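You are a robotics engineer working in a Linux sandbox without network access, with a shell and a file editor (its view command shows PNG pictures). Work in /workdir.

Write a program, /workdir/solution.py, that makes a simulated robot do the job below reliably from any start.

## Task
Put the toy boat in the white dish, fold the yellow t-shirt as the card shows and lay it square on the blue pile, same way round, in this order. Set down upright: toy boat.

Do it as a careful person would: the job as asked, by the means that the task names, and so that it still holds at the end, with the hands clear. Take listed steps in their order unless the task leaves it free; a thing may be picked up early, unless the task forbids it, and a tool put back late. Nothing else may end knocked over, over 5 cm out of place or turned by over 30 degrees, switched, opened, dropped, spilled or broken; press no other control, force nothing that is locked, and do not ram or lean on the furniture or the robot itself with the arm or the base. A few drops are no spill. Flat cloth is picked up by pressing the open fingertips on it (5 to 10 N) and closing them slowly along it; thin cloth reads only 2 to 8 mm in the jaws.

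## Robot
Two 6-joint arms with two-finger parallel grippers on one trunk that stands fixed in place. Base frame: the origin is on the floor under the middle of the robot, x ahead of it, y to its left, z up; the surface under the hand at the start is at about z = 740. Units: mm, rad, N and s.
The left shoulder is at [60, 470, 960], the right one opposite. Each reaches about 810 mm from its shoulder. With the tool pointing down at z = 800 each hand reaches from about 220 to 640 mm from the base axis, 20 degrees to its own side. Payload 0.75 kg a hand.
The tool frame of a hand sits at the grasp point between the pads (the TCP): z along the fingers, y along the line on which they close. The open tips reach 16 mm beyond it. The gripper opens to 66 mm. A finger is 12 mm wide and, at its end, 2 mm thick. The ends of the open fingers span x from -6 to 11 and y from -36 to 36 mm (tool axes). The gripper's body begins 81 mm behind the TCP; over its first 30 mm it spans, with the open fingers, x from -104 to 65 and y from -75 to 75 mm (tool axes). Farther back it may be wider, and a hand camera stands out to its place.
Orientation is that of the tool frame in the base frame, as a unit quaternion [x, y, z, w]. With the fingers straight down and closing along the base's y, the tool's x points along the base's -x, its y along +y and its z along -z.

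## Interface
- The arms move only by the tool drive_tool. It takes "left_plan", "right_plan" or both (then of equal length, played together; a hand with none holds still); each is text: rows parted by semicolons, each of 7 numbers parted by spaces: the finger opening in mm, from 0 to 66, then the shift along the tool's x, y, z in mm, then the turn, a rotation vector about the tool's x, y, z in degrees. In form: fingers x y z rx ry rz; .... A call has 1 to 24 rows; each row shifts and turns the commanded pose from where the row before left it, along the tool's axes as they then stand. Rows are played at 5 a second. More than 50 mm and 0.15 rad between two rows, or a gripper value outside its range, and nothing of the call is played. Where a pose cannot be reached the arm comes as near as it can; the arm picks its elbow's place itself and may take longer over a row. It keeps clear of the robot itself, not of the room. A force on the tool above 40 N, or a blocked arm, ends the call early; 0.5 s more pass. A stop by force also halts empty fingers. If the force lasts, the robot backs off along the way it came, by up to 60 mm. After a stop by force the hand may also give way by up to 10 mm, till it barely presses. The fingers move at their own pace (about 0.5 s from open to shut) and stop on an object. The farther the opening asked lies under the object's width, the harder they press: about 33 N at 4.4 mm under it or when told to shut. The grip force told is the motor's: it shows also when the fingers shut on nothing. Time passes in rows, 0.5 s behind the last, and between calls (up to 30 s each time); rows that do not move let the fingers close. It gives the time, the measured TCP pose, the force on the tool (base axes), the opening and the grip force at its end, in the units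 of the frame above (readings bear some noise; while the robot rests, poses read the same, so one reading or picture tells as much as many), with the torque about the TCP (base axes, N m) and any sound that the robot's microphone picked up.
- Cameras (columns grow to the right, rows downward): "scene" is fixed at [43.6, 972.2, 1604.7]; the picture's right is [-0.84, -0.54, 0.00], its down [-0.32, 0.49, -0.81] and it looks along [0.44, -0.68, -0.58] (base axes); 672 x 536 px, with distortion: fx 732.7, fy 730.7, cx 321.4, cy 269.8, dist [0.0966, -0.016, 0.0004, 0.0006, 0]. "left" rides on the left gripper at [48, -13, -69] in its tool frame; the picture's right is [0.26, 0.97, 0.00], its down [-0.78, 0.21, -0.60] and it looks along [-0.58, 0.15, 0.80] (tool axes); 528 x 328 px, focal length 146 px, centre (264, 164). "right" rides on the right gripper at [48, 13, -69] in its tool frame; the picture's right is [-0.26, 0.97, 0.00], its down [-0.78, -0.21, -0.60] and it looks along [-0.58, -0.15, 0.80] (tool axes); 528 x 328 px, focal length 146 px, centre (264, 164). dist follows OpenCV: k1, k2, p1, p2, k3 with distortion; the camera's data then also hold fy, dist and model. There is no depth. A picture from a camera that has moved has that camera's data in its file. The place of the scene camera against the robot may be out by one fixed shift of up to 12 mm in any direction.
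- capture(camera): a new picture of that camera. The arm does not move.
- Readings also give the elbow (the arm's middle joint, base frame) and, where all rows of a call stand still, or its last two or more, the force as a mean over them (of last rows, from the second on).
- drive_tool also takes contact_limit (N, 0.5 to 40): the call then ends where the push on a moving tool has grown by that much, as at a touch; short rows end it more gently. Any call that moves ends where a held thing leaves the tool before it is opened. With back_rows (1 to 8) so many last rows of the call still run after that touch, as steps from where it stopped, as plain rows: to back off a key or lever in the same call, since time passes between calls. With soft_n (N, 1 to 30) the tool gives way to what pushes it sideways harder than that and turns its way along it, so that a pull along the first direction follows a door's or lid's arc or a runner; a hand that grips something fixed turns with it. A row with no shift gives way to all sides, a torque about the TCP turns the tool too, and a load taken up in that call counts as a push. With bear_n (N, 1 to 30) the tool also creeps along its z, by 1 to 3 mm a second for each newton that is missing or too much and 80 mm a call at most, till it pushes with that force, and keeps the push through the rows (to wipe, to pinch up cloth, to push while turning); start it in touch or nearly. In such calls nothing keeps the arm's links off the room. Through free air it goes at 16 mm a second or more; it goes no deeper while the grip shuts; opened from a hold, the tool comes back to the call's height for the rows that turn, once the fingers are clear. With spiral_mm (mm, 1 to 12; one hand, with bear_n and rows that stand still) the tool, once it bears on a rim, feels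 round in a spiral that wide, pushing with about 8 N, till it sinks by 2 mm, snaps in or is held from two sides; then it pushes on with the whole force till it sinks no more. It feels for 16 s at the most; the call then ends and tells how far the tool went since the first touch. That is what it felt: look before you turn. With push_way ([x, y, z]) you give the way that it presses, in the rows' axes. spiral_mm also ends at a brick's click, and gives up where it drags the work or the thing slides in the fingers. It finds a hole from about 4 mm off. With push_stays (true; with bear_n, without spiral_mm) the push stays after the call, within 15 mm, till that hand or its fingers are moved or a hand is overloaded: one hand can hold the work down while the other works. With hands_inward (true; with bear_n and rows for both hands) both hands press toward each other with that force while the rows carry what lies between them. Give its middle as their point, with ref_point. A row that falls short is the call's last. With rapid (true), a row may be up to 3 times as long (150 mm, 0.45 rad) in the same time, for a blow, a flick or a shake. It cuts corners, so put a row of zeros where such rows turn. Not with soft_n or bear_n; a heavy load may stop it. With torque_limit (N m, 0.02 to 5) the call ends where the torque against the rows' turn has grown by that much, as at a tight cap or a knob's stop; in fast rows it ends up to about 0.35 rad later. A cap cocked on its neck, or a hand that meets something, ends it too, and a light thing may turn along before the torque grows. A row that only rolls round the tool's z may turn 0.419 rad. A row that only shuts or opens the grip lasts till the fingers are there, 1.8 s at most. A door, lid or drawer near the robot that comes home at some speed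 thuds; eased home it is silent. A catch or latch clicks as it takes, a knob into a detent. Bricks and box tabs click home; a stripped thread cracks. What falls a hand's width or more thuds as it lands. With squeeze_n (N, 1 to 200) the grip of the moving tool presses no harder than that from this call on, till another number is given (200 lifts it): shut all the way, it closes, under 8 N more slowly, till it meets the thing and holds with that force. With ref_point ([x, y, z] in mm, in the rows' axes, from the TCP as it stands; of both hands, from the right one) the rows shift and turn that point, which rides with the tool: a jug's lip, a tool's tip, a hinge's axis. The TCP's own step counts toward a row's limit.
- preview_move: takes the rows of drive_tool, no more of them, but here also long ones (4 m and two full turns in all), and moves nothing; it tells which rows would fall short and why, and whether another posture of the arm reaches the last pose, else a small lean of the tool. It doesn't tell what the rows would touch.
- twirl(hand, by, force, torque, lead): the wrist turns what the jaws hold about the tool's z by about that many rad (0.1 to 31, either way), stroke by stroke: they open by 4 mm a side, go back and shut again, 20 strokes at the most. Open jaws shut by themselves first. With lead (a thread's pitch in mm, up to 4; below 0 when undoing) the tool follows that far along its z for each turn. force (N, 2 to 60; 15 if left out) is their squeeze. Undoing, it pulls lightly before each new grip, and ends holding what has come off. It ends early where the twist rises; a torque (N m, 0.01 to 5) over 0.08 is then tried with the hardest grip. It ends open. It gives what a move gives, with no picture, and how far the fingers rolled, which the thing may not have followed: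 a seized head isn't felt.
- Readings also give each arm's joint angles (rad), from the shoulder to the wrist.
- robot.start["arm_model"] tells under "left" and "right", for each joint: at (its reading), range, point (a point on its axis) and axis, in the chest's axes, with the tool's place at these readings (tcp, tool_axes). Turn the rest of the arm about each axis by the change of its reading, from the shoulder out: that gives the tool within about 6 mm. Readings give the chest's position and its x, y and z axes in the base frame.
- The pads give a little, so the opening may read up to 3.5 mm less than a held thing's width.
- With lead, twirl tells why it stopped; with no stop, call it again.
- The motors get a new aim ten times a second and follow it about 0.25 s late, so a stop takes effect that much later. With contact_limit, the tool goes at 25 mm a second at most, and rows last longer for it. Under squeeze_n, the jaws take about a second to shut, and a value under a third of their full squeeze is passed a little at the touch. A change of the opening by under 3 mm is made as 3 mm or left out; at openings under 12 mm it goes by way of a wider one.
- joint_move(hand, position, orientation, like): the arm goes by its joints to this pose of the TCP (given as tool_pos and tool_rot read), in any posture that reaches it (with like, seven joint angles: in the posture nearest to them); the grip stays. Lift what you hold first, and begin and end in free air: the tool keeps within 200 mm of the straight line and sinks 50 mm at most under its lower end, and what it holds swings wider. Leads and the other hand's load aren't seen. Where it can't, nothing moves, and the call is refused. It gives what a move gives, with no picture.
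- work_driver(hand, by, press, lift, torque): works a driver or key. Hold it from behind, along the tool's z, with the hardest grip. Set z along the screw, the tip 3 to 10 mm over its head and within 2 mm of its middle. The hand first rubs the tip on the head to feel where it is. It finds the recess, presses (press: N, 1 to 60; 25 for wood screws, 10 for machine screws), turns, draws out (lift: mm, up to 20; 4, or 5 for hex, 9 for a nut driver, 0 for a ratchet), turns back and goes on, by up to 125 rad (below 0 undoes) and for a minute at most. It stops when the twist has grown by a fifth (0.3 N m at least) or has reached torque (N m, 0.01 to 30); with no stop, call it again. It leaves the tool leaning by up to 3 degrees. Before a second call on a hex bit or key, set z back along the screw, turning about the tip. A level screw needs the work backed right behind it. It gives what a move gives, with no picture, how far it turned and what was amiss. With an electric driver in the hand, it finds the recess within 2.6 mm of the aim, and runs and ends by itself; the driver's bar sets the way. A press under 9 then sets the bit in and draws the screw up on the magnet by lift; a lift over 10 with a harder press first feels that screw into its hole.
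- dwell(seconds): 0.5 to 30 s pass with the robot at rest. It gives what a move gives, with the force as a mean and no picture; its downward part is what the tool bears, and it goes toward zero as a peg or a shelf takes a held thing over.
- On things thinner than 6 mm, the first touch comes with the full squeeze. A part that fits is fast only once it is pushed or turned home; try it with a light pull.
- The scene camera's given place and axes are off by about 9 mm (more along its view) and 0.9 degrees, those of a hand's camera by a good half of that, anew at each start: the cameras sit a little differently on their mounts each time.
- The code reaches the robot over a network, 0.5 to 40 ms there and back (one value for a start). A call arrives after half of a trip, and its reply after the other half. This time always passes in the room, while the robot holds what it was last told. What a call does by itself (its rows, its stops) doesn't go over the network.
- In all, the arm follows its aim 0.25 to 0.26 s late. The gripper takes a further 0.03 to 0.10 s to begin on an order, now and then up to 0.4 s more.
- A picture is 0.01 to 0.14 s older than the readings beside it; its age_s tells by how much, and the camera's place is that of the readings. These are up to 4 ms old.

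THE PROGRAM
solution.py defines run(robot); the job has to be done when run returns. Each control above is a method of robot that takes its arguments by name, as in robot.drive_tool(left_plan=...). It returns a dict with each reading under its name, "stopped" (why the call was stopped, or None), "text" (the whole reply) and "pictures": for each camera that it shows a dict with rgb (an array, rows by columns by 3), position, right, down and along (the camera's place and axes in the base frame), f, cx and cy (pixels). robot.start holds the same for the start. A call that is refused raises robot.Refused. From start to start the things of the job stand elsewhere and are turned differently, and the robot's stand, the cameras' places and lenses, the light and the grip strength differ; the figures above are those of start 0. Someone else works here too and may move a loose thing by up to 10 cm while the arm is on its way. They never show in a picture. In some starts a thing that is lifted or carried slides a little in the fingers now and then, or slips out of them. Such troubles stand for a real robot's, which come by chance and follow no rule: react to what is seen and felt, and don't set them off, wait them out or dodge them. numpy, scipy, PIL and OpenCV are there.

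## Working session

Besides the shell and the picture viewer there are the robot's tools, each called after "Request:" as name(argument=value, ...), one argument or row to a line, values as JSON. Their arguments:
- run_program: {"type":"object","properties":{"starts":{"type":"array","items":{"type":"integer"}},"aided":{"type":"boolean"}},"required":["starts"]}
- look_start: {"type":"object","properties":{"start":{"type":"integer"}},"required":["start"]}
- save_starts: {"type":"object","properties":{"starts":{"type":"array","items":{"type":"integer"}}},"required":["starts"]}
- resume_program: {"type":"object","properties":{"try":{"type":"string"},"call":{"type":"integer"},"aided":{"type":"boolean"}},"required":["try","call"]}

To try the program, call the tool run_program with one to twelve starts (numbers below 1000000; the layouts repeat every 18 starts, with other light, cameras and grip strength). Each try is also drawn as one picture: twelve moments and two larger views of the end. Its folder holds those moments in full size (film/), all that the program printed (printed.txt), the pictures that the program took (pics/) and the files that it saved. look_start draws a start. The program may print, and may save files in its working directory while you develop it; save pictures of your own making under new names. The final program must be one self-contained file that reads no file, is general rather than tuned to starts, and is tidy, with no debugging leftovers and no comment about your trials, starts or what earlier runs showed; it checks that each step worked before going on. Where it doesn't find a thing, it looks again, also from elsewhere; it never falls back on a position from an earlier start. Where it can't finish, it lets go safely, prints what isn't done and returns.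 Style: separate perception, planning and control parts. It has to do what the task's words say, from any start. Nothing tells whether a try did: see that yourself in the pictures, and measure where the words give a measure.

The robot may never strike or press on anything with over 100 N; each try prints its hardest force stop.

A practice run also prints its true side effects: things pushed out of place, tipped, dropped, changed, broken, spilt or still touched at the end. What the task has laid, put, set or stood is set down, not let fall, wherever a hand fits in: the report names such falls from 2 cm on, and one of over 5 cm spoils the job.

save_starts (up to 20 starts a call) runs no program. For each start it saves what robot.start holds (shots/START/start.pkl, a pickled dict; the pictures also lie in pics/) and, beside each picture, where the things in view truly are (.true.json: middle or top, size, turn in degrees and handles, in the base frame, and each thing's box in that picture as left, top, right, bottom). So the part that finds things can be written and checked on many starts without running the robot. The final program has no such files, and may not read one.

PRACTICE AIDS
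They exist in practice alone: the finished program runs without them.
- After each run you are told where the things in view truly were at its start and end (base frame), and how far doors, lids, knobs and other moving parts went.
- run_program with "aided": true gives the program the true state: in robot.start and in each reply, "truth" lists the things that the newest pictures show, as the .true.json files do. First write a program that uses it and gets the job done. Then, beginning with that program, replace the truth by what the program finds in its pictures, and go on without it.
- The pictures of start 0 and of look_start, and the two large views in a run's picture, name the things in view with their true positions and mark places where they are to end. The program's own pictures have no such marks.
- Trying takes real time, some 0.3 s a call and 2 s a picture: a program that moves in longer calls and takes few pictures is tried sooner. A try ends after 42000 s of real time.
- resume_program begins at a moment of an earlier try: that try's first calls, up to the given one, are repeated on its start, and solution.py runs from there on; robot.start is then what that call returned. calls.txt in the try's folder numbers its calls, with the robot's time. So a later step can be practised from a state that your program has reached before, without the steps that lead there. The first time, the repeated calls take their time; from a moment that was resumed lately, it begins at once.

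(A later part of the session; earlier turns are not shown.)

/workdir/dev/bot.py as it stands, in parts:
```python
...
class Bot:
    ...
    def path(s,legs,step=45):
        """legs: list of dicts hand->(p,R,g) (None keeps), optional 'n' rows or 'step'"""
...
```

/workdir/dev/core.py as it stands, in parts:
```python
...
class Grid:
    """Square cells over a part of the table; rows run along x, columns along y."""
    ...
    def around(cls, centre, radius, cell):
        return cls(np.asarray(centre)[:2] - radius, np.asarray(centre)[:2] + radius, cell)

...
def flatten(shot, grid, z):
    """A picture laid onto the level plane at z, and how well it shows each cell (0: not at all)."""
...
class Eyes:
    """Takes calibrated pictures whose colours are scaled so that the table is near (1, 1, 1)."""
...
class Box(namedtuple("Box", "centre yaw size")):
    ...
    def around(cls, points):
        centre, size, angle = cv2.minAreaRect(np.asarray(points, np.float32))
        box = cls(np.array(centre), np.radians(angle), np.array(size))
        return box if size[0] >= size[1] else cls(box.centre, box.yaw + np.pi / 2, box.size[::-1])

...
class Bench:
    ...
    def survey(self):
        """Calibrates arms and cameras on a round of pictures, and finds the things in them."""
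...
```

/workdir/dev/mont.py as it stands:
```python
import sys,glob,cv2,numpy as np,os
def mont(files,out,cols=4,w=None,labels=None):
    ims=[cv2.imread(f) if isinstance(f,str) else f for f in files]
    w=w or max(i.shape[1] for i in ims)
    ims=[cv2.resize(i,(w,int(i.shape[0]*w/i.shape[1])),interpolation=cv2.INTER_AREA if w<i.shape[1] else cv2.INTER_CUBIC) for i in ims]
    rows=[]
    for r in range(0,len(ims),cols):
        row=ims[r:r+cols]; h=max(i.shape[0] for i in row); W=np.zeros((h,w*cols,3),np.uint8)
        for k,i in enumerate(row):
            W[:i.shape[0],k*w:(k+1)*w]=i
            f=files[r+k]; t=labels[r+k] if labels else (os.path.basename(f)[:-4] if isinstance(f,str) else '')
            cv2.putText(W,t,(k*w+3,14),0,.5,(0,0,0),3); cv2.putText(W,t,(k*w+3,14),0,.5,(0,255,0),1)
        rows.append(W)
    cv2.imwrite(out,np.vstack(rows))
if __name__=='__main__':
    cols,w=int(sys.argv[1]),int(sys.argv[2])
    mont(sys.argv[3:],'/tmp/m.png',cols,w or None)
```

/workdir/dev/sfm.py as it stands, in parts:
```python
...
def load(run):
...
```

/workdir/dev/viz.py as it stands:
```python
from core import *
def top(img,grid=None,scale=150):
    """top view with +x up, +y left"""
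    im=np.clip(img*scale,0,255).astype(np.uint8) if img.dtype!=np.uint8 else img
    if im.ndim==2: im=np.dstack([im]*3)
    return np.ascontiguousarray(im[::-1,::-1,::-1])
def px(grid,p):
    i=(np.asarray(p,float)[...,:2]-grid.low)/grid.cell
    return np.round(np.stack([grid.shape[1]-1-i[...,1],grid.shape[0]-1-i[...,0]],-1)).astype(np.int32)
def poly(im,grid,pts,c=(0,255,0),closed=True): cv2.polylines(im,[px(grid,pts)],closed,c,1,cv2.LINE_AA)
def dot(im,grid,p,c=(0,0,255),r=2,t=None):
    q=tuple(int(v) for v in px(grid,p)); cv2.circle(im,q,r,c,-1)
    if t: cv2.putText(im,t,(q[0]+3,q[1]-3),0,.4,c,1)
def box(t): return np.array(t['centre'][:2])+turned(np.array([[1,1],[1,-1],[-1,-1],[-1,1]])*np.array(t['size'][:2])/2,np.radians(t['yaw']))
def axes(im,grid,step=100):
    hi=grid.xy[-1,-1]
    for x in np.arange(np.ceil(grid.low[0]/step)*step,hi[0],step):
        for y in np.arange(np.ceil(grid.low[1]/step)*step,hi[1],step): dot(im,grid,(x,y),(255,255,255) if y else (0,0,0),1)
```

Request:
run_program(
  starts=[0,1,2,3,5,6,12,13,14,15,16,17],
  aided=true,
)

```text
start 0: the program ran to its end; ended at 100 s after 80 calls; force stops 3, the hardest at 40 N; side effects: none; picture: runs/006_start0/film.png
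truly, at the start (base frame, mm): toy boat middle [544.0, -12.0, 757.0], turned -153.0 degrees; white dish top [562.0, 216.0, 745.0], turned -91.0 degrees; yellow t-shirt middle [347.0, -12.0, 768.0], its own corners (two of the hem, then the upper outer ends) [[291.0, 22.0, 742.0], [296.0, -70.0, 742.0], [319.0, -104.0, 741.0], [326.0, 79.0, 741.0]], the middle of its top edge [439.0, -57.0, 742.0], 21% lying open; folded blue t-shirt middle [356.0, 272.0, 771.0], turned -77.0 degrees; folded blue t-shirt middle [358.0, 270.0, 750.0], turned -80.0 degrees; white dish middle [562.0, 216.0, 751.0], turned -91.0 degrees
truly, at the end (base frame, mm): toy boat middle [564.0, 217.0, 762.0], turned 152.0 degrees; white dish top [562.0, 216.0, 745.0], turned -91.0 degrees; yellow t-shirt middle [476.0, -119.0, 758.0], its own corners (two of the hem, then the upper outer ends) [[492.0, -168.0, 742.0], [468.0, -244.0, 742.0], [507.0, -250.0, 750.0], [465.0, 15.0, 746.0]], the middle of its top edge [567.0, -135.0, 742.0], 32% lying open; white dish middle [562.0, 216.0, 751.0], turned -91.0 degrees; folded blue t-shirt middle [356.0, 272.0, 771.0], turned -77.0 degrees; folded blue t-shirt middle [358.0, 270.0, 750.0], turned -80.0 degrees

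start 1: the program ran to its end; ended at 116 s after 81 calls; force stops 2, the hardest at 40 N; side effects: none; picture: runs/006_start1/film.png
truly, at the start (base frame, mm): toy boat middle [510.0, -177.0, 757.0], turned 29.0 degrees; white dish top [571.0, 226.0, 745.0], turned -113.0 degrees; yellow t-shirt middle [418.0, -13.0, 768.0], its own corners (two of the hem, then the upper outer ends) [[352.0, -5.0, 742.0], [395.0, -87.0, 742.0], [429.0, -109.0, 741.0], [361.0, 61.0, 741.0]], the middle of its top edge [519.0, -17.0, 742.0], 20% lying open; folded blue t-shirt middle [344.0, 288.0, 771.0], turned -94.0 degrees; folded blue t-shirt middle [342.0, 276.0, 750.0], turned -96.0 degrees; white dish middle [571.0, 226.0, 751.0], turned -113.0 degrees
truly, at the end (base frame, mm): toy boat middle [573.0, 227.0, 762.0], turned -26.0 degrees; white dish top [571.0, 226.0, 745.0], turned -113.0 degrees; yellow t-shirt middle [583.0, -191.0, 754.0], its own corners (two of the hem, then the upper outer ends) [[675.0, -13.0, 750.0], [667.0, -132.0, 742.0], [654.0, -405.0, 767.0], [484.0, -95.0, 748.0]], the middle of its top edge [572.0, -253.0, 742.0], 39% lying open; white dish middle [571.0, 226.0, 751.0], turned -113.0 degrees; folded blue t-shirt middle [344.0, 288.0, 771.0], turned -94.0 degrees; folded blue t-shirt middle [342.0, 276.0, 750.0], turned -96.0 degrees

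start 2: the program ran to its end; ended at 103 s after 85 calls; force stops 0; side effects: none; picture: runs/006_start2/film.png
truly, at the start (base frame, mm): toy boat middle [470.0, -258.0, 757.0], turned 90.0 degrees; white dish top [627.0, 130.0, 745.0], turned -109.0 degrees; yellow t-shirt middle [367.0, -85.0, 768.0], its own corners (two of the hem, then the upper outer ends) [[309.0, -55.0, 742.0], [319.0, -146.0, 742.0], [343.0, -179.0, 741.0], [341.0, 5.0, 741.0]], the middle of its top edge [461.0, -126.0, 742.0], 20% lying open; folded blue t-shirt middle [360.0, 198.0, 771.0], turned -80.0 degrees; folded blue t-shirt middle [362.0, 196.0, 750.0], turned -82.0 degrees; white dish middle [627.0, 130.0, 751.0], turned -109.0 degrees
truly, at the end (base frame, mm): toy boat middle [631.0, 132.0, 762.0], turned -30.0 degrees; white dish top [627.0, 131.0, 745.0], turned -109.0 degrees; yellow t-shirt middle [581.0, 12.0, 760.0], its own corners (two of the hem, then the upper outer ends) [[521.0, 75.0, 742.0], [568.0, 27.0, 741.0], [574.0, -157.0, 746.0], [589.0, 111.0, 759.0]], the middle of its top edge [682.0, -14.0, 742.0], 32% lying open; folded blue t-shirt middle [360.0, 198.0, 771.0], turned -80.0 degrees; folded blue t-shirt middle [362.0, 196.0, 750.0], turned -82.0 degrees; white dish middle [627.0, 131.0, 751.0], turned -109.0 degrees; folding card middle [814.0, -28.0, 872.0], turned -86.0 degrees

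start 3: the program ran to its end; ended at 118 s after 93 calls; force stops 1, the hardest at 40 N; side effects: none; picture: runs/006_start3/film.png
truly, at the start (base frame, mm): toy boat middle [537.0, -186.0, 757.0], turned 161.0 degrees; white dish top [529.0, 100.0, 745.0], turned -86.0 degrees; yellow t-shirt middle [341.0, -30.0, 768.0], its own corners (two of the hem, then the upper outer ends) [[278.0, -13.0, 742.0], [308.0, -100.0, 742.0], [338.0, -127.0, 741.0], [296.0, 52.0, 741.0]], the middle of its top edge [441.0, -49.0, 742.0], 20% lying open; folded blue t-shirt middle [320.0, 261.0, 771.0], turned -92.0 degrees; folded blue t-shirt middle [318.0, 251.0, 750.0], turned -94.0 degrees; white dish middle [529.0, 100.0, 751.0], turned -86.0 degrees; folding card middle [754.0, -13.0, 872.0], turned -83.0 degrees
truly, at the end (base frame, mm): toy boat middle [534.0, 97.0, 762.0], turned -39.0 degrees; white dish top [529.0, 100.0, 745.0], turned -86.0 degrees; yellow t-shirt middle [272.0, -182.0, 755.0], its own corners (two of the hem, then the upper outer ends) [[233.0, -24.0, 748.0], [285.0, -125.0, 741.0], [305.0, -412.0, 743.0], [305.0, -75.0, 763.0]], the middle of its top edge [377.0, -189.0, 744.0], 41% lying open; white dish middle [529.0, 100.0, 751.0], turned -86.0 degrees; folded blue t-shirt middle [320.0, 261.0, 771.0], turned -92.0 degrees; folded blue t-shirt middle [318.0, 251.0, 750.0], turned -94.0 degrees; folding card middle [754.0, -13.0, 872.0], turned -83.0 degrees

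start 5: the program ran to its end; ended at 103 s after 86 calls; force stops 0; side effects: none; picture: runs/006_start5/film.png
truly, at the start (base frame, mm): toy boat middle [421.0, -201.0, 757.0], turned -129.0 degrees; white dish top [651.0, 177.0, 745.0], turned -124.0 degrees; yellow t-shirt middle [362.0, -39.0, 768.0], its own corners (two of the hem, then the upper outer ends) [[301.0, -14.0, 742.0], [320.0, -104.0, 742.0], [347.0, -134.0, 741.0], [327.0, 48.0, 741.0]], the middle of its top edge [459.0, -70.0, 742.0], 20% lying open; folded blue t-shirt middle [342.0, 315.0, 771.0], turned -92.0 degrees; folded blue t-shirt middle [341.0, 305.0, 750.0], turned -94.0 degrees; white dish middle [651.0, 177.0, 751.0], turned -124.0 degrees
truly, at the end (base frame, mm): toy boat middle [656.0, 176.0, 762.0], turned 153.0 degrees; white dish top [650.0, 177.0, 745.0], turned -123.0 degrees; yellow t-shirt middle [579.0, -18.0, 759.0], its own corners (two of the hem, then the upper outer ends) [[523.0, 64.0, 742.0], [548.0, -41.0, 742.0], [586.0, -197.0, 741.0], [614.0, 68.0, 746.0]], the middle of its top edge [660.0, -74.0, 742.0], 29% lying open; white dish middle [650.0, 177.0, 751.0], turned -123.0 degrees; folded blue t-shirt middle [342.0, 315.0, 771.0], turned -92.0 degrees; folded blue t-shirt middle [341.0, 305.0, 750.0], turned -94.0 degrees

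start 6: the program ran to its end; ended at 108 s after 79 calls; force stops 0; side effects: none; picture: runs/006_start6/film.png
truly, at the start (base frame, mm): toy boat middle [507.0, -210.0, 757.0], turned 146.0 degrees; white dish top [580.0, 152.0, 745.0], turned -73.0 degrees; yellow t-shirt middle [397.0, -60.0, 768.0], its own corners (two of the hem, then the upper outer ends) [[341.0, -26.0, 742.0], [346.0, -118.0, 742.0], [369.0, -152.0, 741.0], [376.0, 31.0, 741.0]], the middle of its top edge [489.0, -105.0, 742.0], 20% lying open; folded blue t-shirt middle [350.0, 206.0, 771.0], turned -94.0 degrees; folded blue t-shirt middle [348.0, 194.0, 750.0], turned -96.0 degrees
truly, at the end (base frame, mm): toy boat middle [582.0, 150.0, 762.0], turned 150.0 degrees; white dish top [580.0, 152.0, 745.0], turned -73.0 degrees; yellow t-shirt middle [308.0, -139.0, 748.0], its own corners (two of the hem, then the upper outer ends) [[470.0, 22.0, 742.0], [481.0, -286.0, 742.0], [241.0, -365.0, 745.0], [282.0, 85.0, 748.0]], the middle of its top edge [348.0, -168.0, 748.0], 63% lying open; folded blue t-shirt middle [350.0, 206.0, 771.0], turned -94.0 degrees; white dish middle [580.0, 152.0, 751.0], turned -73.0 degrees; folded blue t-shirt middle [348.0, 194.0, 750.0], turned -96.0 degrees

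start 12: the program ran to its end; ended at 111 s after 87 calls; force stops 3, the hardest at 40 N; side effects: none; picture: runs/006_start12/film.png
truly, at the start (base frame, mm): toy boat middle [600.0, -210.0, 757.0], turned -110.0 degrees; white dish top [579.0, 171.0, 745.0], turned -88.0 degrees; yellow t-shirt middle [318.0, -35.0, 768.0], its own corners (two of the hem, then the upper outer ends) [[260.0, -4.0, 742.0], [270.0, -96.0, 742.0], [294.0, -129.0, 741.0], [292.0, 55.0, 741.0]], the middle of its top edge [411.0, -76.0, 742.0], 21% lying open; folded blue t-shirt middle [313.0, 236.0, 771.0], turned -85.0 degrees; folded blue t-shirt middle [315.0, 230.0, 750.0], turned -87.0 degrees; white dish middle [579.0, 171.0, 751.0], turned -88.0 degrees
truly, at the end (base frame, mm): toy boat middle [585.0, 168.0, 762.0], turned 150.0 degrees; white dish top [579.0, 171.0, 745.0], turned -88.0 degrees; yellow t-shirt middle [472.0, -109.0, 757.0], its own corners (two of the hem, then the upper outer ends) [[432.0, -176.0, 742.0], [457.0, -235.0, 742.0], [480.0, -239.0, 741.0], [467.0, 37.0, 744.0]], the middle of its top edge [578.0, -124.0, 745.0], 33% lying open; white dish middle [579.0, 171.0, 751.0], turned -88.0 degrees; folded blue t-shirt middle [313.0, 236.0, 771.0], turned -85.0 degrees; folded blue t-shirt middle [315.0, 230.0, 750.0], turned -87.0 degrees; folding card middle [782.0, 43.0, 872.0], turned -95.0 degrees

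start 13: the program ran to its end; ended at 107 s after 84 calls; force stops 0; side effects: none; picture: runs/006_start13/film.png
truly, at the start (base frame, mm): toy boat middle [490.0, -223.0, 757.0], turned -3.0 degrees; white dish top [626.0, 190.0, 745.0], turned -91.0 degrees; yellow t-shirt middle [359.0, 9.0, 768.0], its own corners (two of the hem, then the upper outer ends) [[294.0, 4.0, 742.0], [351.0, -68.0, 742.0], [389.0, -83.0, 741.0], [289.0, 71.0, 741.0]], the middle of its top edge [460.0, 25.0, 742.0], 20% lying open; folded blue t-shirt middle [347.0, 278.0, 771.0], turned -97.0 degrees; folded blue t-shirt middle [345.0, 264.0, 750.0], turned -100.0 degrees; white dish middle [626.0, 190.0, 751.0], turned -91.0 degrees
truly, at the end (base frame, mm): toy boat middle [626.0, 187.0, 762.0], turned -26.0 degrees; white dish top [623.0, 187.0, 745.0], turned -91.0 degrees; yellow t-shirt middle [296.0, 80.0, 761.0], its own corners (two of the hem, then the upper outer ends) [[385.0, 108.0, 767.0], [389.0, 163.0, 749.0], [359.0, 76.0, 741.0], [205.0, 34.0, 760.0]], the middle of its top edge [333.0, 26.0, 744.0], 22% lying open; folded blue t-shirt middle [347.0, 278.0, 771.0], turned -97.0 degrees; white dish middle [623.0, 187.0, 751.0], turned -91.0 degrees; folded blue t-shirt middle [345.0, 264.0, 750.0], turned -100.0 degrees

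start 14: the program ran to its end; ended at 112 s after 84 calls; force stops 4, the hardest at 40 N; side effects: none; picture: runs/006_start14/film.png
truly, at the start (base frame, mm): toy boat middle [501.0, -267.0, 757.0], turned -68.0 degrees; white dish top [614.0, 88.0, 745.0], turned -115.0 degrees; yellow t-shirt middle [378.0, -110.0, 768.0], its own corners (two of the hem, then the upper outer ends) [[317.0, -84.0, 742.0], [335.0, -175.0, 742.0], [362.0, -205.0, 741.0], [344.0, -23.0, 741.0]], the middle of its top edge [474.0, -142.0, 742.0], 20% lying open; folded blue t-shirt middle [392.0, 160.0, 771.0], turned -91.0 degrees; folded blue t-shirt middle [391.0, 150.0, 750.0], turned -93.0 degrees
truly, at the end (base frame, mm): toy boat middle [616.0, 88.0, 762.0], turned 145.0 degrees; white dish top [614.0, 88.0, 745.0], turned -115.0 degrees; yellow t-shirt middle [435.0, -72.0, 758.0], its own corners (two of the hem, then the upper outer ends) [[414.0, -76.0, 742.0], [386.0, -127.0, 742.0], [448.0, -192.0, 741.0], [480.0, 42.0, 746.0]], the middle of its top edge [469.0, 17.0, 742.0], 32% lying open; folded blue t-shirt middle [392.0, 160.0, 771.0], turned -91.0 degrees; folded blue t-shirt middle [391.0, 150.0, 750.0], turned -93.0 degrees; white dish middle [614.0, 88.0, 751.0], turned -115.0 degrees

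start 15: the program ran to its end; ended at 94 s after 72 calls; force stops 1, the hardest at 40 N; side effects: none; picture: runs/006_start15/film.png
truly, at the start (base frame, mm): toy boat middle [367.0, -94.0, 757.0], turned -129.0 degrees; white dish top [612.0, 208.0, 745.0], turned -81.0 degrees; yellow t-shirt middle [364.0, 86.0, 768.0], its own corners (two of the hem, then the upper outer ends) [[310.0, 124.0, 742.0], [308.0, 32.0, 742.0], [328.0, -4.0, 741.0], [350.0, 178.0, 741.0]], the middle of its top edge [451.0, 34.0, 742.0], 20% lying open; folded blue t-shirt middle [357.0, 343.0, 771.0], turned -103.0 degrees; folded blue t-shirt middle [353.0, 333.0, 750.0], turned -106.0 degrees; white dish middle [612.0, 208.0, 751.0], turned -81.0 degrees
truly, at the end (base frame, mm): toy boat middle [617.0, 206.0, 762.0], turned -24.0 degrees; white dish top [612.0, 208.0, 745.0], turned -81.0 degrees; yellow t-shirt middle [316.0, -70.0, 759.0], its own corners (two of the hem, then the upper outer ends) [[244.0, 3.0, 742.0], [293.0, -64.0, 742.0], [339.0, -303.0, 752.0], [342.0, 54.0, 746.0]], the middle of its top edge [342.0, -119.0, 742.0], 30% lying open; white dish middle [612.0, 208.0, 751.0], turned -81.0 degrees; folded blue t-shirt middle [357.0, 343.0, 771.0], turned -103.0 degrees; folded blue t-shirt middle [353.0, 333.0, 750.0], turned -106.0 degrees; folding card middle [823.0, 19.0, 872.0], turned -84.0 degrees

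start 16: the program ran to its end; ended at 166 s after 125 calls; force stops 6, the hardest at 40 N; side effects: none; picture: runs/006_start16/film.png
truly, at the start (base frame, mm): toy boat middle [470.0, -204.0, 757.0], turned 123.0 degrees; white dish top [562.0, 176.0, 745.0], turned -74.0 degrees; yellow t-shirt middle [422.0, 36.0, 768.0], its own corners (two of the hem, then the upper outer ends) [[369.0, 74.0, 742.0], [366.0, -17.0, 742.0], [386.0, -53.0, 741.0], [409.0, 129.0, 741.0]], the middle of its top edge [509.0, -17.0, 742.0], 21% lying open; folded blue t-shirt middle [345.0, 276.0, 771.0], turned -83.0 degrees; folded blue t-shirt middle [347.0, 271.0, 750.0], turned -86.0 degrees; white dish middle [562.0, 176.0, 751.0], turned -74.0 degrees; folding card middle [761.0, 145.0, 872.0], turned -94.0 degrees
truly, at the end (base frame, mm): toy boat middle [569.0, -30.0, 757.0], turned -49.0 degrees; white dish top [562.0, 176.0, 745.0], turned -74.0 degrees; yellow t-shirt middle [477.0, -122.0, 759.0], its own corners (two of the hem, then the upper outer ends) [[425.0, -248.0, 745.0], [500.0, -238.0, 748.0], [560.0, -229.0, 758.0], [401.0, -17.0, 741.0]], the middle of its top edge [552.0, -152.0, 742.0], 27% lying open; white dish middle [562.0, 176.0, 751.0], turned -74.0 degrees; folded blue t-shirt middle [345.0, 276.0, 771.0], turned -83.0 degrees; folding card middle [761.0, 145.0, 872.0], turned -94.0 degrees; folded blue t-shirt middle [347.0, 271.0, 750.0], turned -86.0 degrees

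start 17: the program ran to its end; ended at 116 s after 87 calls; force stops 0; side effects: none; picture: runs/006_start17/film.png
truly, at the start (base frame, mm): toy boat middle [469.0, -184.0, 757.0], turned -18.0 degrees; white dish top [590.0, 237.0, 745.0], turned -61.0 degrees; yellow t-shirt middle [440.0, 32.0, 768.0], its own corners (two of the hem, then the upper outer ends) [[375.0, 28.0, 742.0], [430.0, -45.0, 742.0], [468.0, -61.0, 741.0], [372.0, 95.0, 741.0]], the middle of its top edge [541.0, 45.0, 742.0], 21% lying open; folded blue t-shirt middle [352.0, 302.0, 771.0], turned -82.0 degrees; folded blue t-shirt middle [354.0, 299.0, 750.0], turned -85.0 degrees
truly, at the end (base frame, mm): toy boat middle [596.0, 235.0, 762.0], turned -23.0 degrees; white dish top [590.0, 237.0, 745.0], turned -61.0 degrees; yellow t-shirt middle [370.0, -362.0, 758.0], its own corners (two of the hem, then the upper outer ends) [[335.0, -418.0, 762.0], [216.0, -399.0, 752.0], [227.0, -382.0, 761.0], [560.0, -314.0, 741.0]], the middle of its top edge [428.0, -372.0, 749.0], 30% lying open; white dish middle [590.0, 237.0, 751.0], turned -61.0 degrees; folded blue t-shirt middle [352.0, 302.0, 771.0], turned -82.0 degrees; folded blue t-shirt middle [354.0, 299.0, 750.0], turned -85.0 degrees; folding card middle [836.0, 142.0, 872.0], turned -77.0 degrees
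```

```bash
cd /workdir; for k in 0 2 6 16; do echo "== $k"; sed 's/array//g; s/np.float64//g' runs/006_start$k/out.txt | cut -c1-260; done
```

```text
== 0
[32 t=21.8 r=98] surveyed
boat Box(centre=([539.1, -10.1]), yaw=(0.34360584580624653), size=([63.7, 28.6]))
grip 27.4 [2.9 3.1 5.1]
down 27.4 [ 0.9  2.8 10. ] [-3.4 -4.7  3. ]
boat Box(centre=([460.7,  46. ]), yaw=(-2.764749215432059), size=([59.9, 29.8]))
grip 27.2 [ 2.4 -0.   2.4]
down 27.2 [ 1.6 -1.4  3.8] [-2.6  2.8  8.2]
boat Box(centre=([561.3, 221.3]), yaw=(2.683623978397076), size=([60.4, 27.6]))
[61 t=72.2 r=357] boat done {'name': 'toy boat', 'centre': [564.0, 217.0, 762.0], 'size': [60.0, 28.0, 35.0], 'yaw': 152.0, 'tilt': 0, 'foot_top_z': [745.0, 780.0]}
[61 t=72.2 r=357] grasp {'left': (([328.2,  69.3]), (-1.3439974787410107)), 'right': (([321.9, -94.4]), (1.2753554896511767))}
  pressed ('left', ([ 1.4, -3.5,  5.7]), ([-2.1,  4.5, 16.2])) ('right', ([3.5, 5.1, 5.5]), ([-3.2, -6.1, 20.3]))
  shut ('left', 9.3, ([ 3.4, -8.1,  6. ])) ('right', 6.7, ([5. , 8.9, 5.2]))
[67 t=84.2 r=805] STOPPED stopped in row 15 (right hand): the arm was blocked; the commanded pose is now the measured one
[68 t=87.0 r=967] STOPPED stopped in row 11 (right hand): the force on the tool passed its limit at 40 N (the readings are from after the stop); the commanded pose is now the measured one
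[68 t=87.0 r=967] s 380 164 [-2.9 -3.9  0.3] [-9.5 -3.5 -9. ] {'left': 8.2, 'right': 5.5}
[69 t=88.9 r=1042] STOPPED stopped in row 8 (left hand): the force on the tool passed its limit at 40 N (the readings are from after the stop); the commanded pose is now the measured one
[69 t=88.9 r=1042] s 400 164 [-3.5  1.9 -5.6] [ -9.   -2.1 -10.2] {'left': 8.2, 'right': 5.5}
[70 t=90.8 r=1110] STOPPED stopped in row 7 (left hand): the force on the tool passed its limit at 40 N (the readings are from after the stop); the commanded pose is now the measured one
[70 t=90.8 r=1110] s 420 165 [-5.8  3.7 -7.4] [-4.4  0.3 -4.5] {'left': 8.2, 'right': 5.5}
[72 t=92.9 r=1194] STOPPED stopped in row 7 (right hand): the arm was blocked; the commanded pose is now the measured one
[80 t=99.9 r=1247] lay {'centre': [476.0, -119.0, 758.0], 'top_z': 798.0, 'own_corners': [[492.0, -168.0, 742.0], [468.0, -244.0, 742.0], [507.0, -250.0, 750.0], [465.0, 15.0, 746.0]], 'lies_open': 0.32, 'neck': [567.0, -135.0, 742.0]}
== 2
[32 t=21.1 r=86] surveyed
boat Box(centre=([ 470.1, -259.4]), yaw=(1.5639780538261954), size=([58.8, 25.3]))
grip 27.1 [ 1.4 -1.   2.7]
down 27.1 [ 2.   5.6 12.1] [ -5.4 -10.3   3.1]
boat Box(centre=([423.3,  24.6]), yaw=(0.26694780334285495), size=([60.2, 29.3]))
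grip 27.1 [-0.2 -3.5  2.5]
down 27.1 [0.3 1.5 3.9] [-7.9  4.3  6.5]
boat Box(centre=([633.2, 128.7]), yaw=(-0.5019451168083471), size=([65.5, 28.5]))
[62 t=74.4 r=518] boat done {'name': 'toy boat', 'centre': [631.0, 132.0, 762.0], 'size': [60.0, 28.0, 35.0], 'yaw': -30.0, 'tilt': 0, 'foot_top_z': [745.0, 780.0]}
[62 t=74.4 r=518] grasp {'left': (([340.2,  -5.5]), (-1.2490457723982544)), 'right': (([ 348.9, -169.2]), (1.3754047722783236))}
  pressed ('left', ([ 4.7, -4.5,  6.5]), ([-3.3,  8.9, 11.3])) ('right', ([4. , 4.6, 6.3]), ([-4. , -4.2, 23.2]))
  shut ('left', 8.6, ([  3.4, -11.6,   7.6])) ('right', 7.6, ([ 5. , 10.4,  5.5]))
[70 t=89.3 r=1024] s 380 308 [ 10.6 -25.1   8.5] [ 7.9 18.2  6.2] {'left': 7.9, 'right': 2.0}
[71 t=90.1 r=1051] s 400 313 [  7.5 -25.    5.2] [10.4 23.8 12.2] {'left': 7.9, 'right': 2.0}
[72 t=91.0 r=1081] s 420 320 [  3.9 -24.2  -1.6] [ 1.2 21.   1.2] {'left': 8.2, 'right': 2.6}
[73 t=91.8 r=1105] s 440 327 [  5.9 -28.3   0.7] [ -7.6  20.8 -10.4] {'left': 8.2, 'right': 3.0}
[74 t=92.5 r=1131] s 460 332 [  9.1 -35.1   5.1] [11.1 32.4 11.6] {'left': 8.2, 'right': 3.6}
[75 t=93.5 r=1167] STOPPED stopped in row 1 (right hand): the arm was blocked; the commanded pose is now the measured one
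[75 t=93.5 r=1167] s 480 303 [-2.8 -2.9 -2.6] [-3.   5.8 -0.3] {'left': 7.9, 'right': 2.0}
[77 t=96.0 r=1246] STOPPED stopped in row 9 (right hand): the arm was blocked; the commanded pose is now the measured one
[85 t=102.8 r=1311] lay {'centre': [581.0, 12.0, 760.0], 'top_z': 812.0, 'own_corners': [[521.0, 75.0, 742.0], [568.0, 27.0, 741.0], [574.0, -157.0, 746.0], [589.0, 111.0, 759.0]], 'lies_open': 0.32, 'neck': [682.0, -14.0, 742.0]}
== 6
[32 t=20.8 r=95] surveyed
boat Box(centre=([ 517.8, -208.9]), yaw=(2.5511240671941744), size=([58.9, 27.7]))
grip 27.2 [0.1 2.8 1.8]
down 27.2 [1.4 1.3 2.7] [ -8.7 -14.    7.5]
boat Box(centre=([482.1,  61.3]), yaw=(-2.637980104908559), size=([57.9, 28.8]))
grip 27.2 [ 0.  -2.2  2.5]
down 27.2 [ 0.2 -1.1  3.5] [-4.1  3.3  8. ]
boat Box(centre=([592.3, 148.4]), yaw=(-0.7203811832839087), size=([60.3, 27.4]))
[58 t=74.5 r=361] boat done {'name': 'toy boat', 'centre': [582.0, 150.0, 762.0], 'size': [60.0, 28.0, 35.0], 'yaw': 150.0, 'tilt': 0, 'foot_top_z': [745.0, 780.0]}
[58 t=74.5 r=361] grasp {'left': (([378.3,  21.3]), (-1.3335895279112526)), 'right': (([ 372. , -142.5]), (1.2654377467062596))}
  pressed ('left', ([ 3. , -5.7,  7.5]), ([-5.9, 10.1, 13.8])) ('right', ([0.9, 2.9, 5. ]), ([-7. , -7.7, 17.1]))
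  shut ('left', 8.6, ([  3.5, -13. ,   7.9])) ('right', 7.2, ([2.6, 8.4, 5.2]))
[66 t=92.7 r=995] s 380 334 [  9.1 -17.1   8.1] [ 1.1  6.6 -4.9] {'left': 7.0, 'right': 2.6}
[67 t=93.9 r=1024] s 400 387 [ 9.1 -9.9  9.3] [11.9  5.9 11.2] {'left': 2.0, 'right': 2.4}
[68 t=94.7 r=1037] s 420 405 [ 0.  -2.6 -2.2] [-2.2  1.  -7.7] {'left': 2.0, 'right': 2.4}
[79 t=108.0 r=1216] lay {'centre': [308.0, -139.0, 748.0], 'top_z': 773.0, 'own_corners': [[470.0, 22.0, 742.0], [481.0, -286.0, 742.0], [241.0, -365.0, 745.0], [282.0, 85.0, 748.0]], 'lies_open': 0.63, 'neck': [348.0, -168.0, 748.0]}
== 16
[32 t=21.4 r=93] surveyed
boat Box(centre=([ 465.2, -207.8]), yaw=(2.1392555167466027), size=([59. , 28.1]))
grip 27.0 [2.1 1.2 2.3]
down 27.0 [1.5 2.  4.8] [-0.3 -0.3  7.1]
boat Box(centre=([ 502.3, -100.2]), yaw=(-0.7562080465579655), size=([59.6, 28.9]))
grip 27.0 [2.4 1.2 4.9]
down 27.0 [0.9 3.  8.3] [1.1 0.  1.3]
boat Box(centre=([499.3, -96.5]), yaw=(-0.770320521008145), size=([59.4, 29.5]))
grip 28.9 [7.4 4.2 4. ]
down 27.4 [   0.7 -208.6    2.6] [-12.4   9.1   9.6]
boat Box(centre=([562.3, -33.5]), yaw=(-0.8237667852631425), size=([60.1, 32.5]))
grip 0.0 [-144.9  -10.2   72.1]
boat Box(centre=([566.9, -27.7]), yaw=(-0.796807124732986), size=([62.8, 31.7]))
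grip 0.0 [-185.    31.   203.4]
boat Box(centre=([542.5, -24.8]), yaw=(-1.4822704961271143), size=([33.7, 16.3]))
grip 0.0 [-64.7  92.7  95.2]
boat None
Traceback (most recent call last):
  File "/workdir/dev/exp.py", line 29, in prefix
    try: BoatJob(B,S).run()
         ~~~~~~~~~~~~~~~~^^
  File "/workdir/dev/core.py", line 956, in run
    if room.dish.distance(boat.corners()).max() < -3:
                          ^^^^^^^^^^^^
AttributeError: 'NoneType' object has no attribute 'corners'
[102 t=130.8 r=673] boat done {'name': 'toy boat', 'centre': [569.0, -30.0, 757.0], 'size': [60.0, 28.0, 35.0], 'yaw': -49.0, 'tilt': 0, 'foot_top_z': [740.0, 775.0]}
[102 t=130.8 r=673] grasp {'left': (([409.8, 119.2]), (-1.386111946708442)), 'right': (([398. , -46.5]), (1.2618655828711551))}
[104 t=133.6 r=679] STOPPED stopped in row 2 (left hand): the arm was blocked (hand on the other arm); the commanded pose is now the measured one
  pressed ('left', ([ 14.8, -19.3,  29.6]), ([-7.3,  7.8, 24.4])) ('right', ([-6.6, 10.6,  9.3]), ([-2.9, -0.5,  5.4]))
  shut ('left', 3.0, ([ 16.9, -20.5,  28.4])) ('right', 8.0, ([-4.5,  8.9,  7.9]))
[107 t=144.2 r=1018] STOPPED stopped in row 17 (right hand): the arm was blocked; the commanded pose is now the measured one
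[108 t=146.7 r=1082] STOPPED stopped in row 10 (left hand): the force on the tool passed its limit at 40 N (the readings are from after the stop); the commanded pose is now the measured one
[108 t=146.7 r=1082] s 380 179 [-9.8  6.2 -9.4] [0.  6.5 2.1] {'left': 1.9, 'right': 6.8}
[109 t=148.5 r=1132] STOPPED stopped in row 7 (right hand): the force on the tool passed its limit at 40 N (the readings are from after the stop); the commanded pose is now the measured one
[109 t=148.5 r=1132] s 400 182 [ 3.4 -8.2  3. ] [-4.   2.7 -3. ] {'left': 1.9, 'right': 6.8}
[110 t=150.3 r=1180] STOPPED stopped in row 7 (left hand): the force on the tool passed its limit at 40 N (the readings are from after the stop); the commanded pose is now the measured one
[110 t=150.3 r=1180] s 420 183 [-7.1  3.8 -7.7] [-0.5  6.1  0.9] {'left': 1.9, 'right': 6.8}
[111 t=152.3 r=1228] STOPPED stopped in row 8 (left hand): the force on the tool passed its limit at 40 N (the readings are from after the stop); the commanded pose is now the measured one
[111 t=152.3 r=1228] s 440 185 [ -8.5   4.4 -11.4] [-10.8  -1.5 -13.4] {'left': 1.9, 'right': 6.8}
[112 t=154.2 r=1274] STOPPED stopped in row 7 (left hand): the force on the tool passed its limit at 40 N (the readings are from after the stop); the commanded pose is now the measured one
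[112 t=154.2 r=1274] s 460 184 [ 2.5 -8.5  3.4] [-4.3  3.6 -3.6] {'left': 1.9, 'right': 6.8}
[114 t=155.5 r=1305] STOPPED stopped in row 3 (left hand): the force on the tool passed its limit at 40 N (the readings are from after the stop); the commanded pose is now the measured one
[117 t=159.1 r=1397] STOPPED stopped in row 8 (right hand): the arm was blocked; the commanded pose is now the measured one
[125 t=165.8 r=1452] lay {'centre': [477.0, -122.0, 759.0], 'top_z': 825.0, 'own_corners': [[425.0, -248.0, 745.0], [500.0, -238.0, 748.0], [560.0, -229.0, 758.0], [401.0, -17.0, 741.0]], 'lies_open': 0.27, 'neck': [552.0, -152.0, 742.0]}
```

```bash
cd /workdir; python3 - <<'E'
import sys; sys.path.insert(0,'dev')
from mont import *
ks=[0,1,2,3,5,6,12,13,14,15,16,17]
mont([f'runs/006_start{k}/v_hang.png' for k in ks if os.path.exists(f'runs/006_start{k}/v_hang.png')],'/tmp/m.png',4,380,[str(k) for k in ks if os.path.exists(f'runs/006_start{k}/v_hang.png')])
E
```

```text
(no output)
```

View /tmp/m.png

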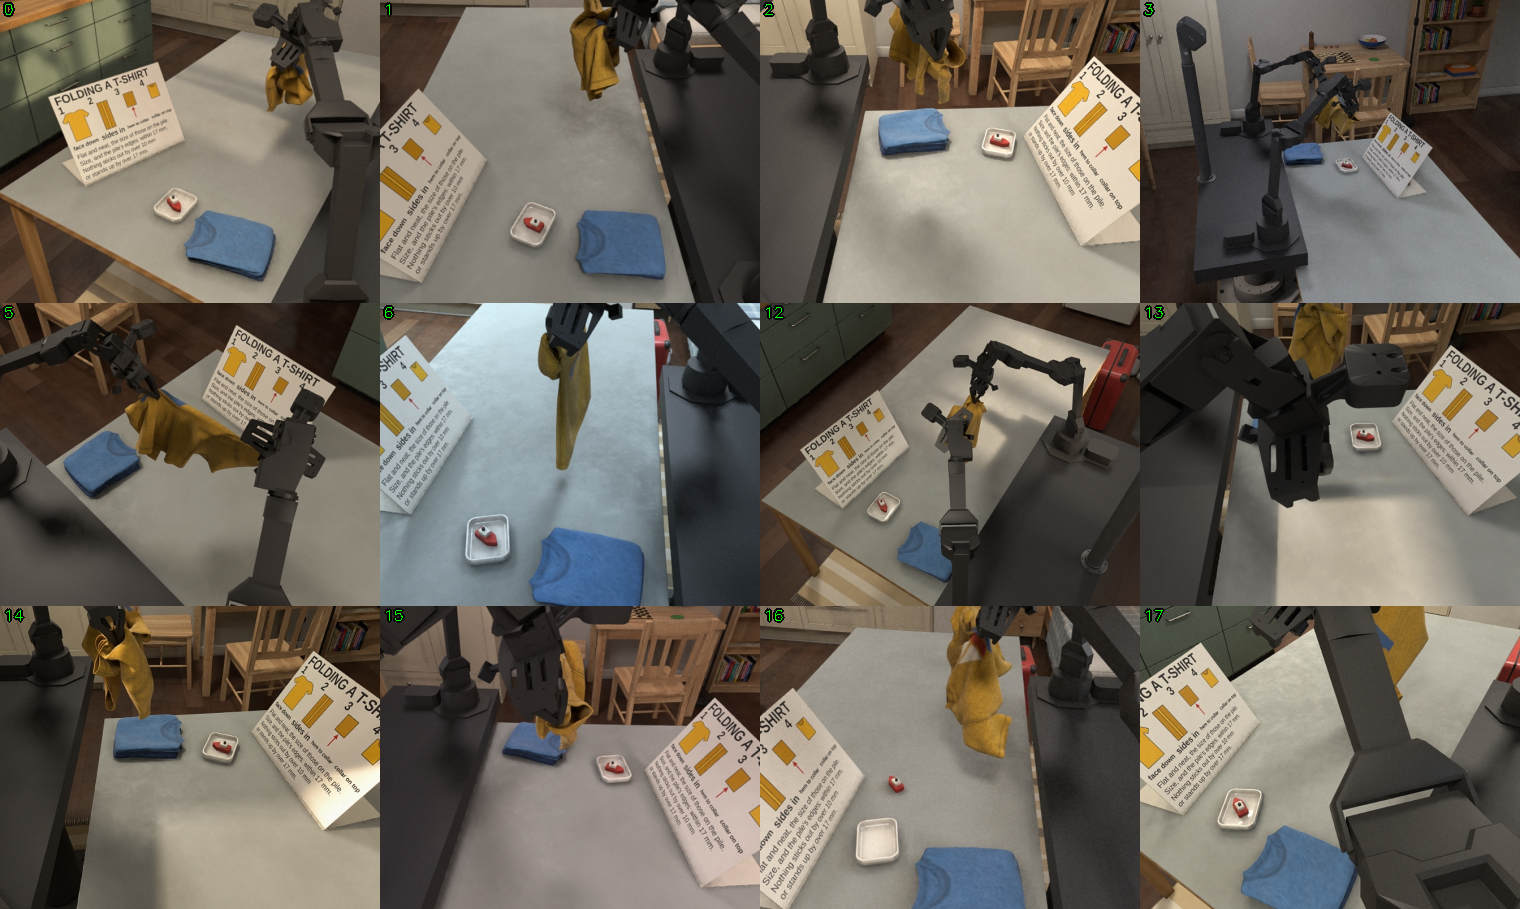

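```bash
cd /workdir; python3 - <<'E'
import sys; sys.path.insert(0,'dev')
from mont import *
ks=[6,1,3,15,5,0]
mont([cv2.imread(f'runs/006_start{k}/m_lay.png')[:, 170:] for k in ks],'/tmp/m.png',3,520,[str(k) for k in ks])
import json
for l in open('runs/006_start16/calls.log'):
    c=json.loads(l)
    if 57<=c['n']<=72 and c['name']=='drive_tool': r=c['r']; print(c['n'],r['time_s'],r['left_tool_pos'],r['left_joint angles'],len(c['kw'].get('left_plan','').split(';')),[ (k,v) for k,v in r.items() if isinstance(v,str)])
E
```

```text
57 69.7 [329.0, 364.1, 993.7] [0.33, -0.199, 0.0, 2.016, 0.066, 1.333, 0.126] 1 []
58 70.8 [329.0, 364.1, 993.7] [0.33, -0.199, 0.0, 2.016, 0.066, 1.333, 0.126] 1 []
59 72.6 [329.0, 364.1, 993.7] [0.33, -0.199, 0.0, 2.016, 0.066, 1.333, 0.126] 1 []
60 75.8 [329.0, 364.1, 993.6] [0.33, -0.199, 0.0, 2.016, 0.066, 1.333, 0.126] 1 []
62 79.5 [502.3, -67.0, 783.3] [0.857, 1.068, 0.0, 0.902, 0.185, 0.485, 0.138] 15 []
63 80.5 [504.4, -69.6, 765.8] [0.857, 1.114, 0.0, 0.878, 0.202, 0.45, 0.115] 2 []
64 81.3 [507.3, -72.8, 765.6] [0.86, 1.121, 0.0, 0.878, 0.19, 0.414, 0.126] 1 []
65 82.1 [507.4, -72.9, 765.6] [0.859, 1.119, 0.0, 0.883, 0.206, 0.403, 0.105] 1 []
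66 82.8 [506.9, -72.7, 765.9] [0.857, 1.119, 0.0, 0.881, 0.211, 0.412, 0.096] 1 []
67 84.7 [510.6, -69.2, 763.8] [0.852, 1.124, 0.0, 0.876, 0.204, 0.415, 0.106] 2 []
68 86.5 [564.5, -34.9, 765.4] [0.726, 1.222, 0.0, 0.66, 0.389, 0.606, -0.234] 18 [('left hand out of reach, approached as far as the arm can', 'row 6 (row 6: joint 2 at its end (1 is at the shoulder); short by 20.0 mm and 0.017 rad)')]
69 87.3 [567.6, -10.5, 764.6] [0.709, 1.127, 0.0, 0.853, 0.38, 0.492, -0.239] 1 []
70 88.0 [568.3, -9.1, 764.8] [0.7, 1.126, 0.0, 0.859, 0.422, 0.494, -0.276] 1 []
71 88.7 [567.7, -9.2, 765.5] [0.691, 1.126, 0.0, 0.864, 0.496, 0.499, -0.346] 1 []
72 89.9 [569.4, -10.4, 765.4] [0.691, 1.129, 0.0, 0.86, 0.506, 0.487, -0.354] 3 []
```

View /tmp/m.png

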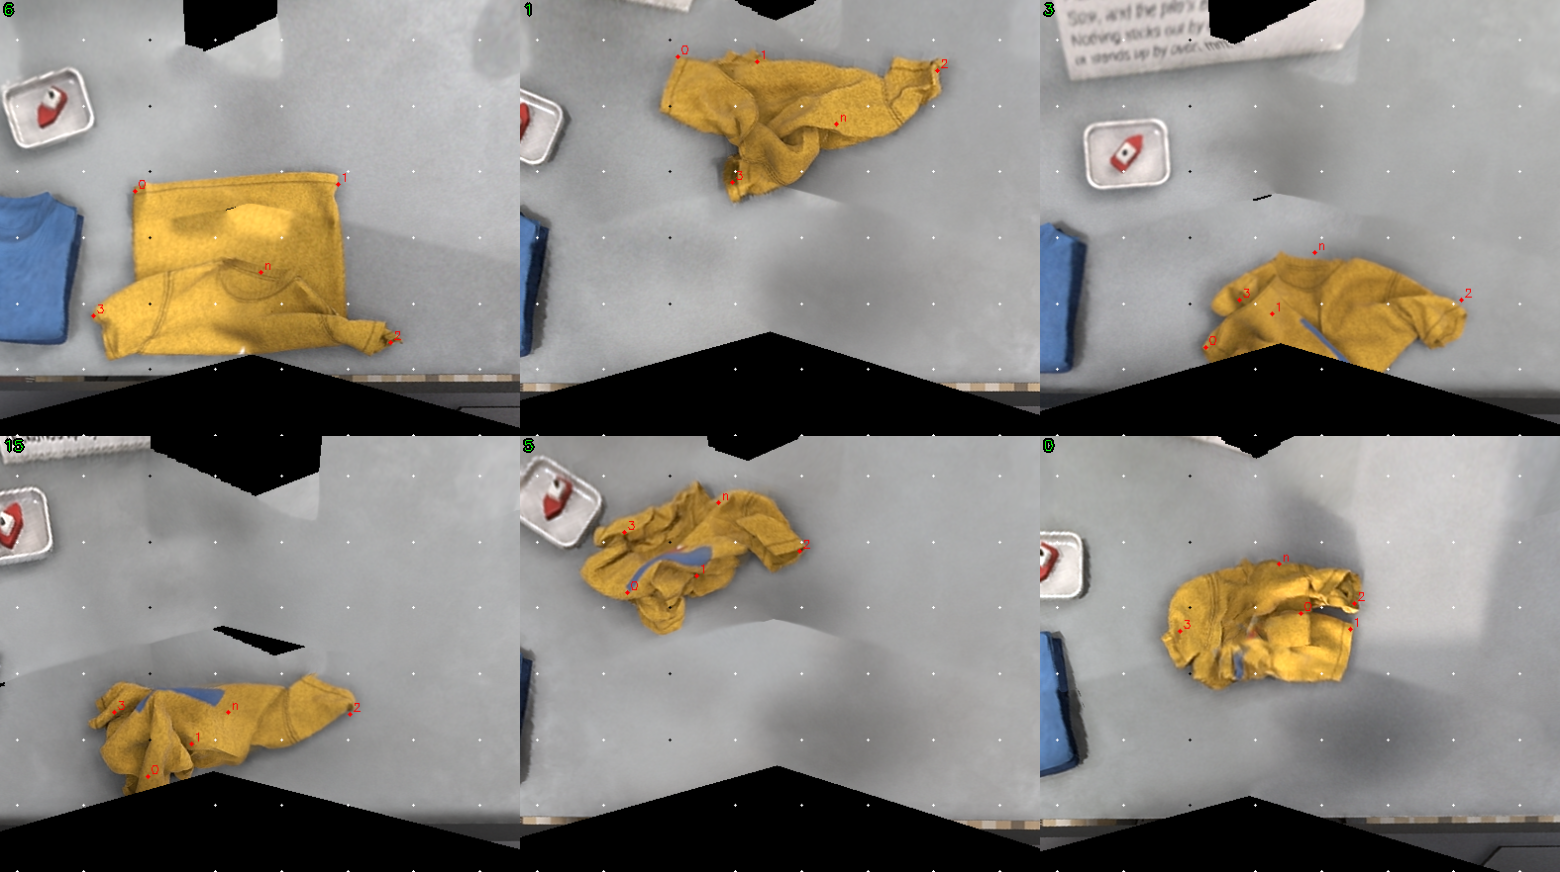

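```bash
cd /workdir/dev; cat > t1.py <<'E'
import sys,pickle; sys.path.insert(0,'/workdir/dev')
from harness import *
from viz import *
from mont import mont
ims=[];lab=[]
for k in (2,14,17):
    S,E,P,T=pickle.load(open(f'/workdir/runs/006_start{k}/survey.pkl','rb'))
    ey=Eyes(None,S,E); t=T['yellow t-shirt']; c=np.array(t['centre'])
    g=Grid.around(c,150,0.6)
    qs=[flatten(s,Grid.around(c,100,10),750)[1].mean() for s in S]
    for i in np.argsort(qs)[::-1][:2]:
        m,q=flatten(S[i],g,746); im=top(m*(q>0)[...,None],scale=200)
        for j,p in enumerate(t['own_corners']): dot(im,g,p,t=str(j))
        dot(im,g,t['neck'],t='n'); ims.append(im); lab.append(f'{k} cam{(S[i].position-c).round()}')
mont(ims,'/tmp/m.png',3,500,lab)
E
python3 t1.py; grep -h -A3 -B1 "out of reach" ../runs/006_start16/calls.txt | cut -c1-600 | head -20
```

```text
(no output)
```

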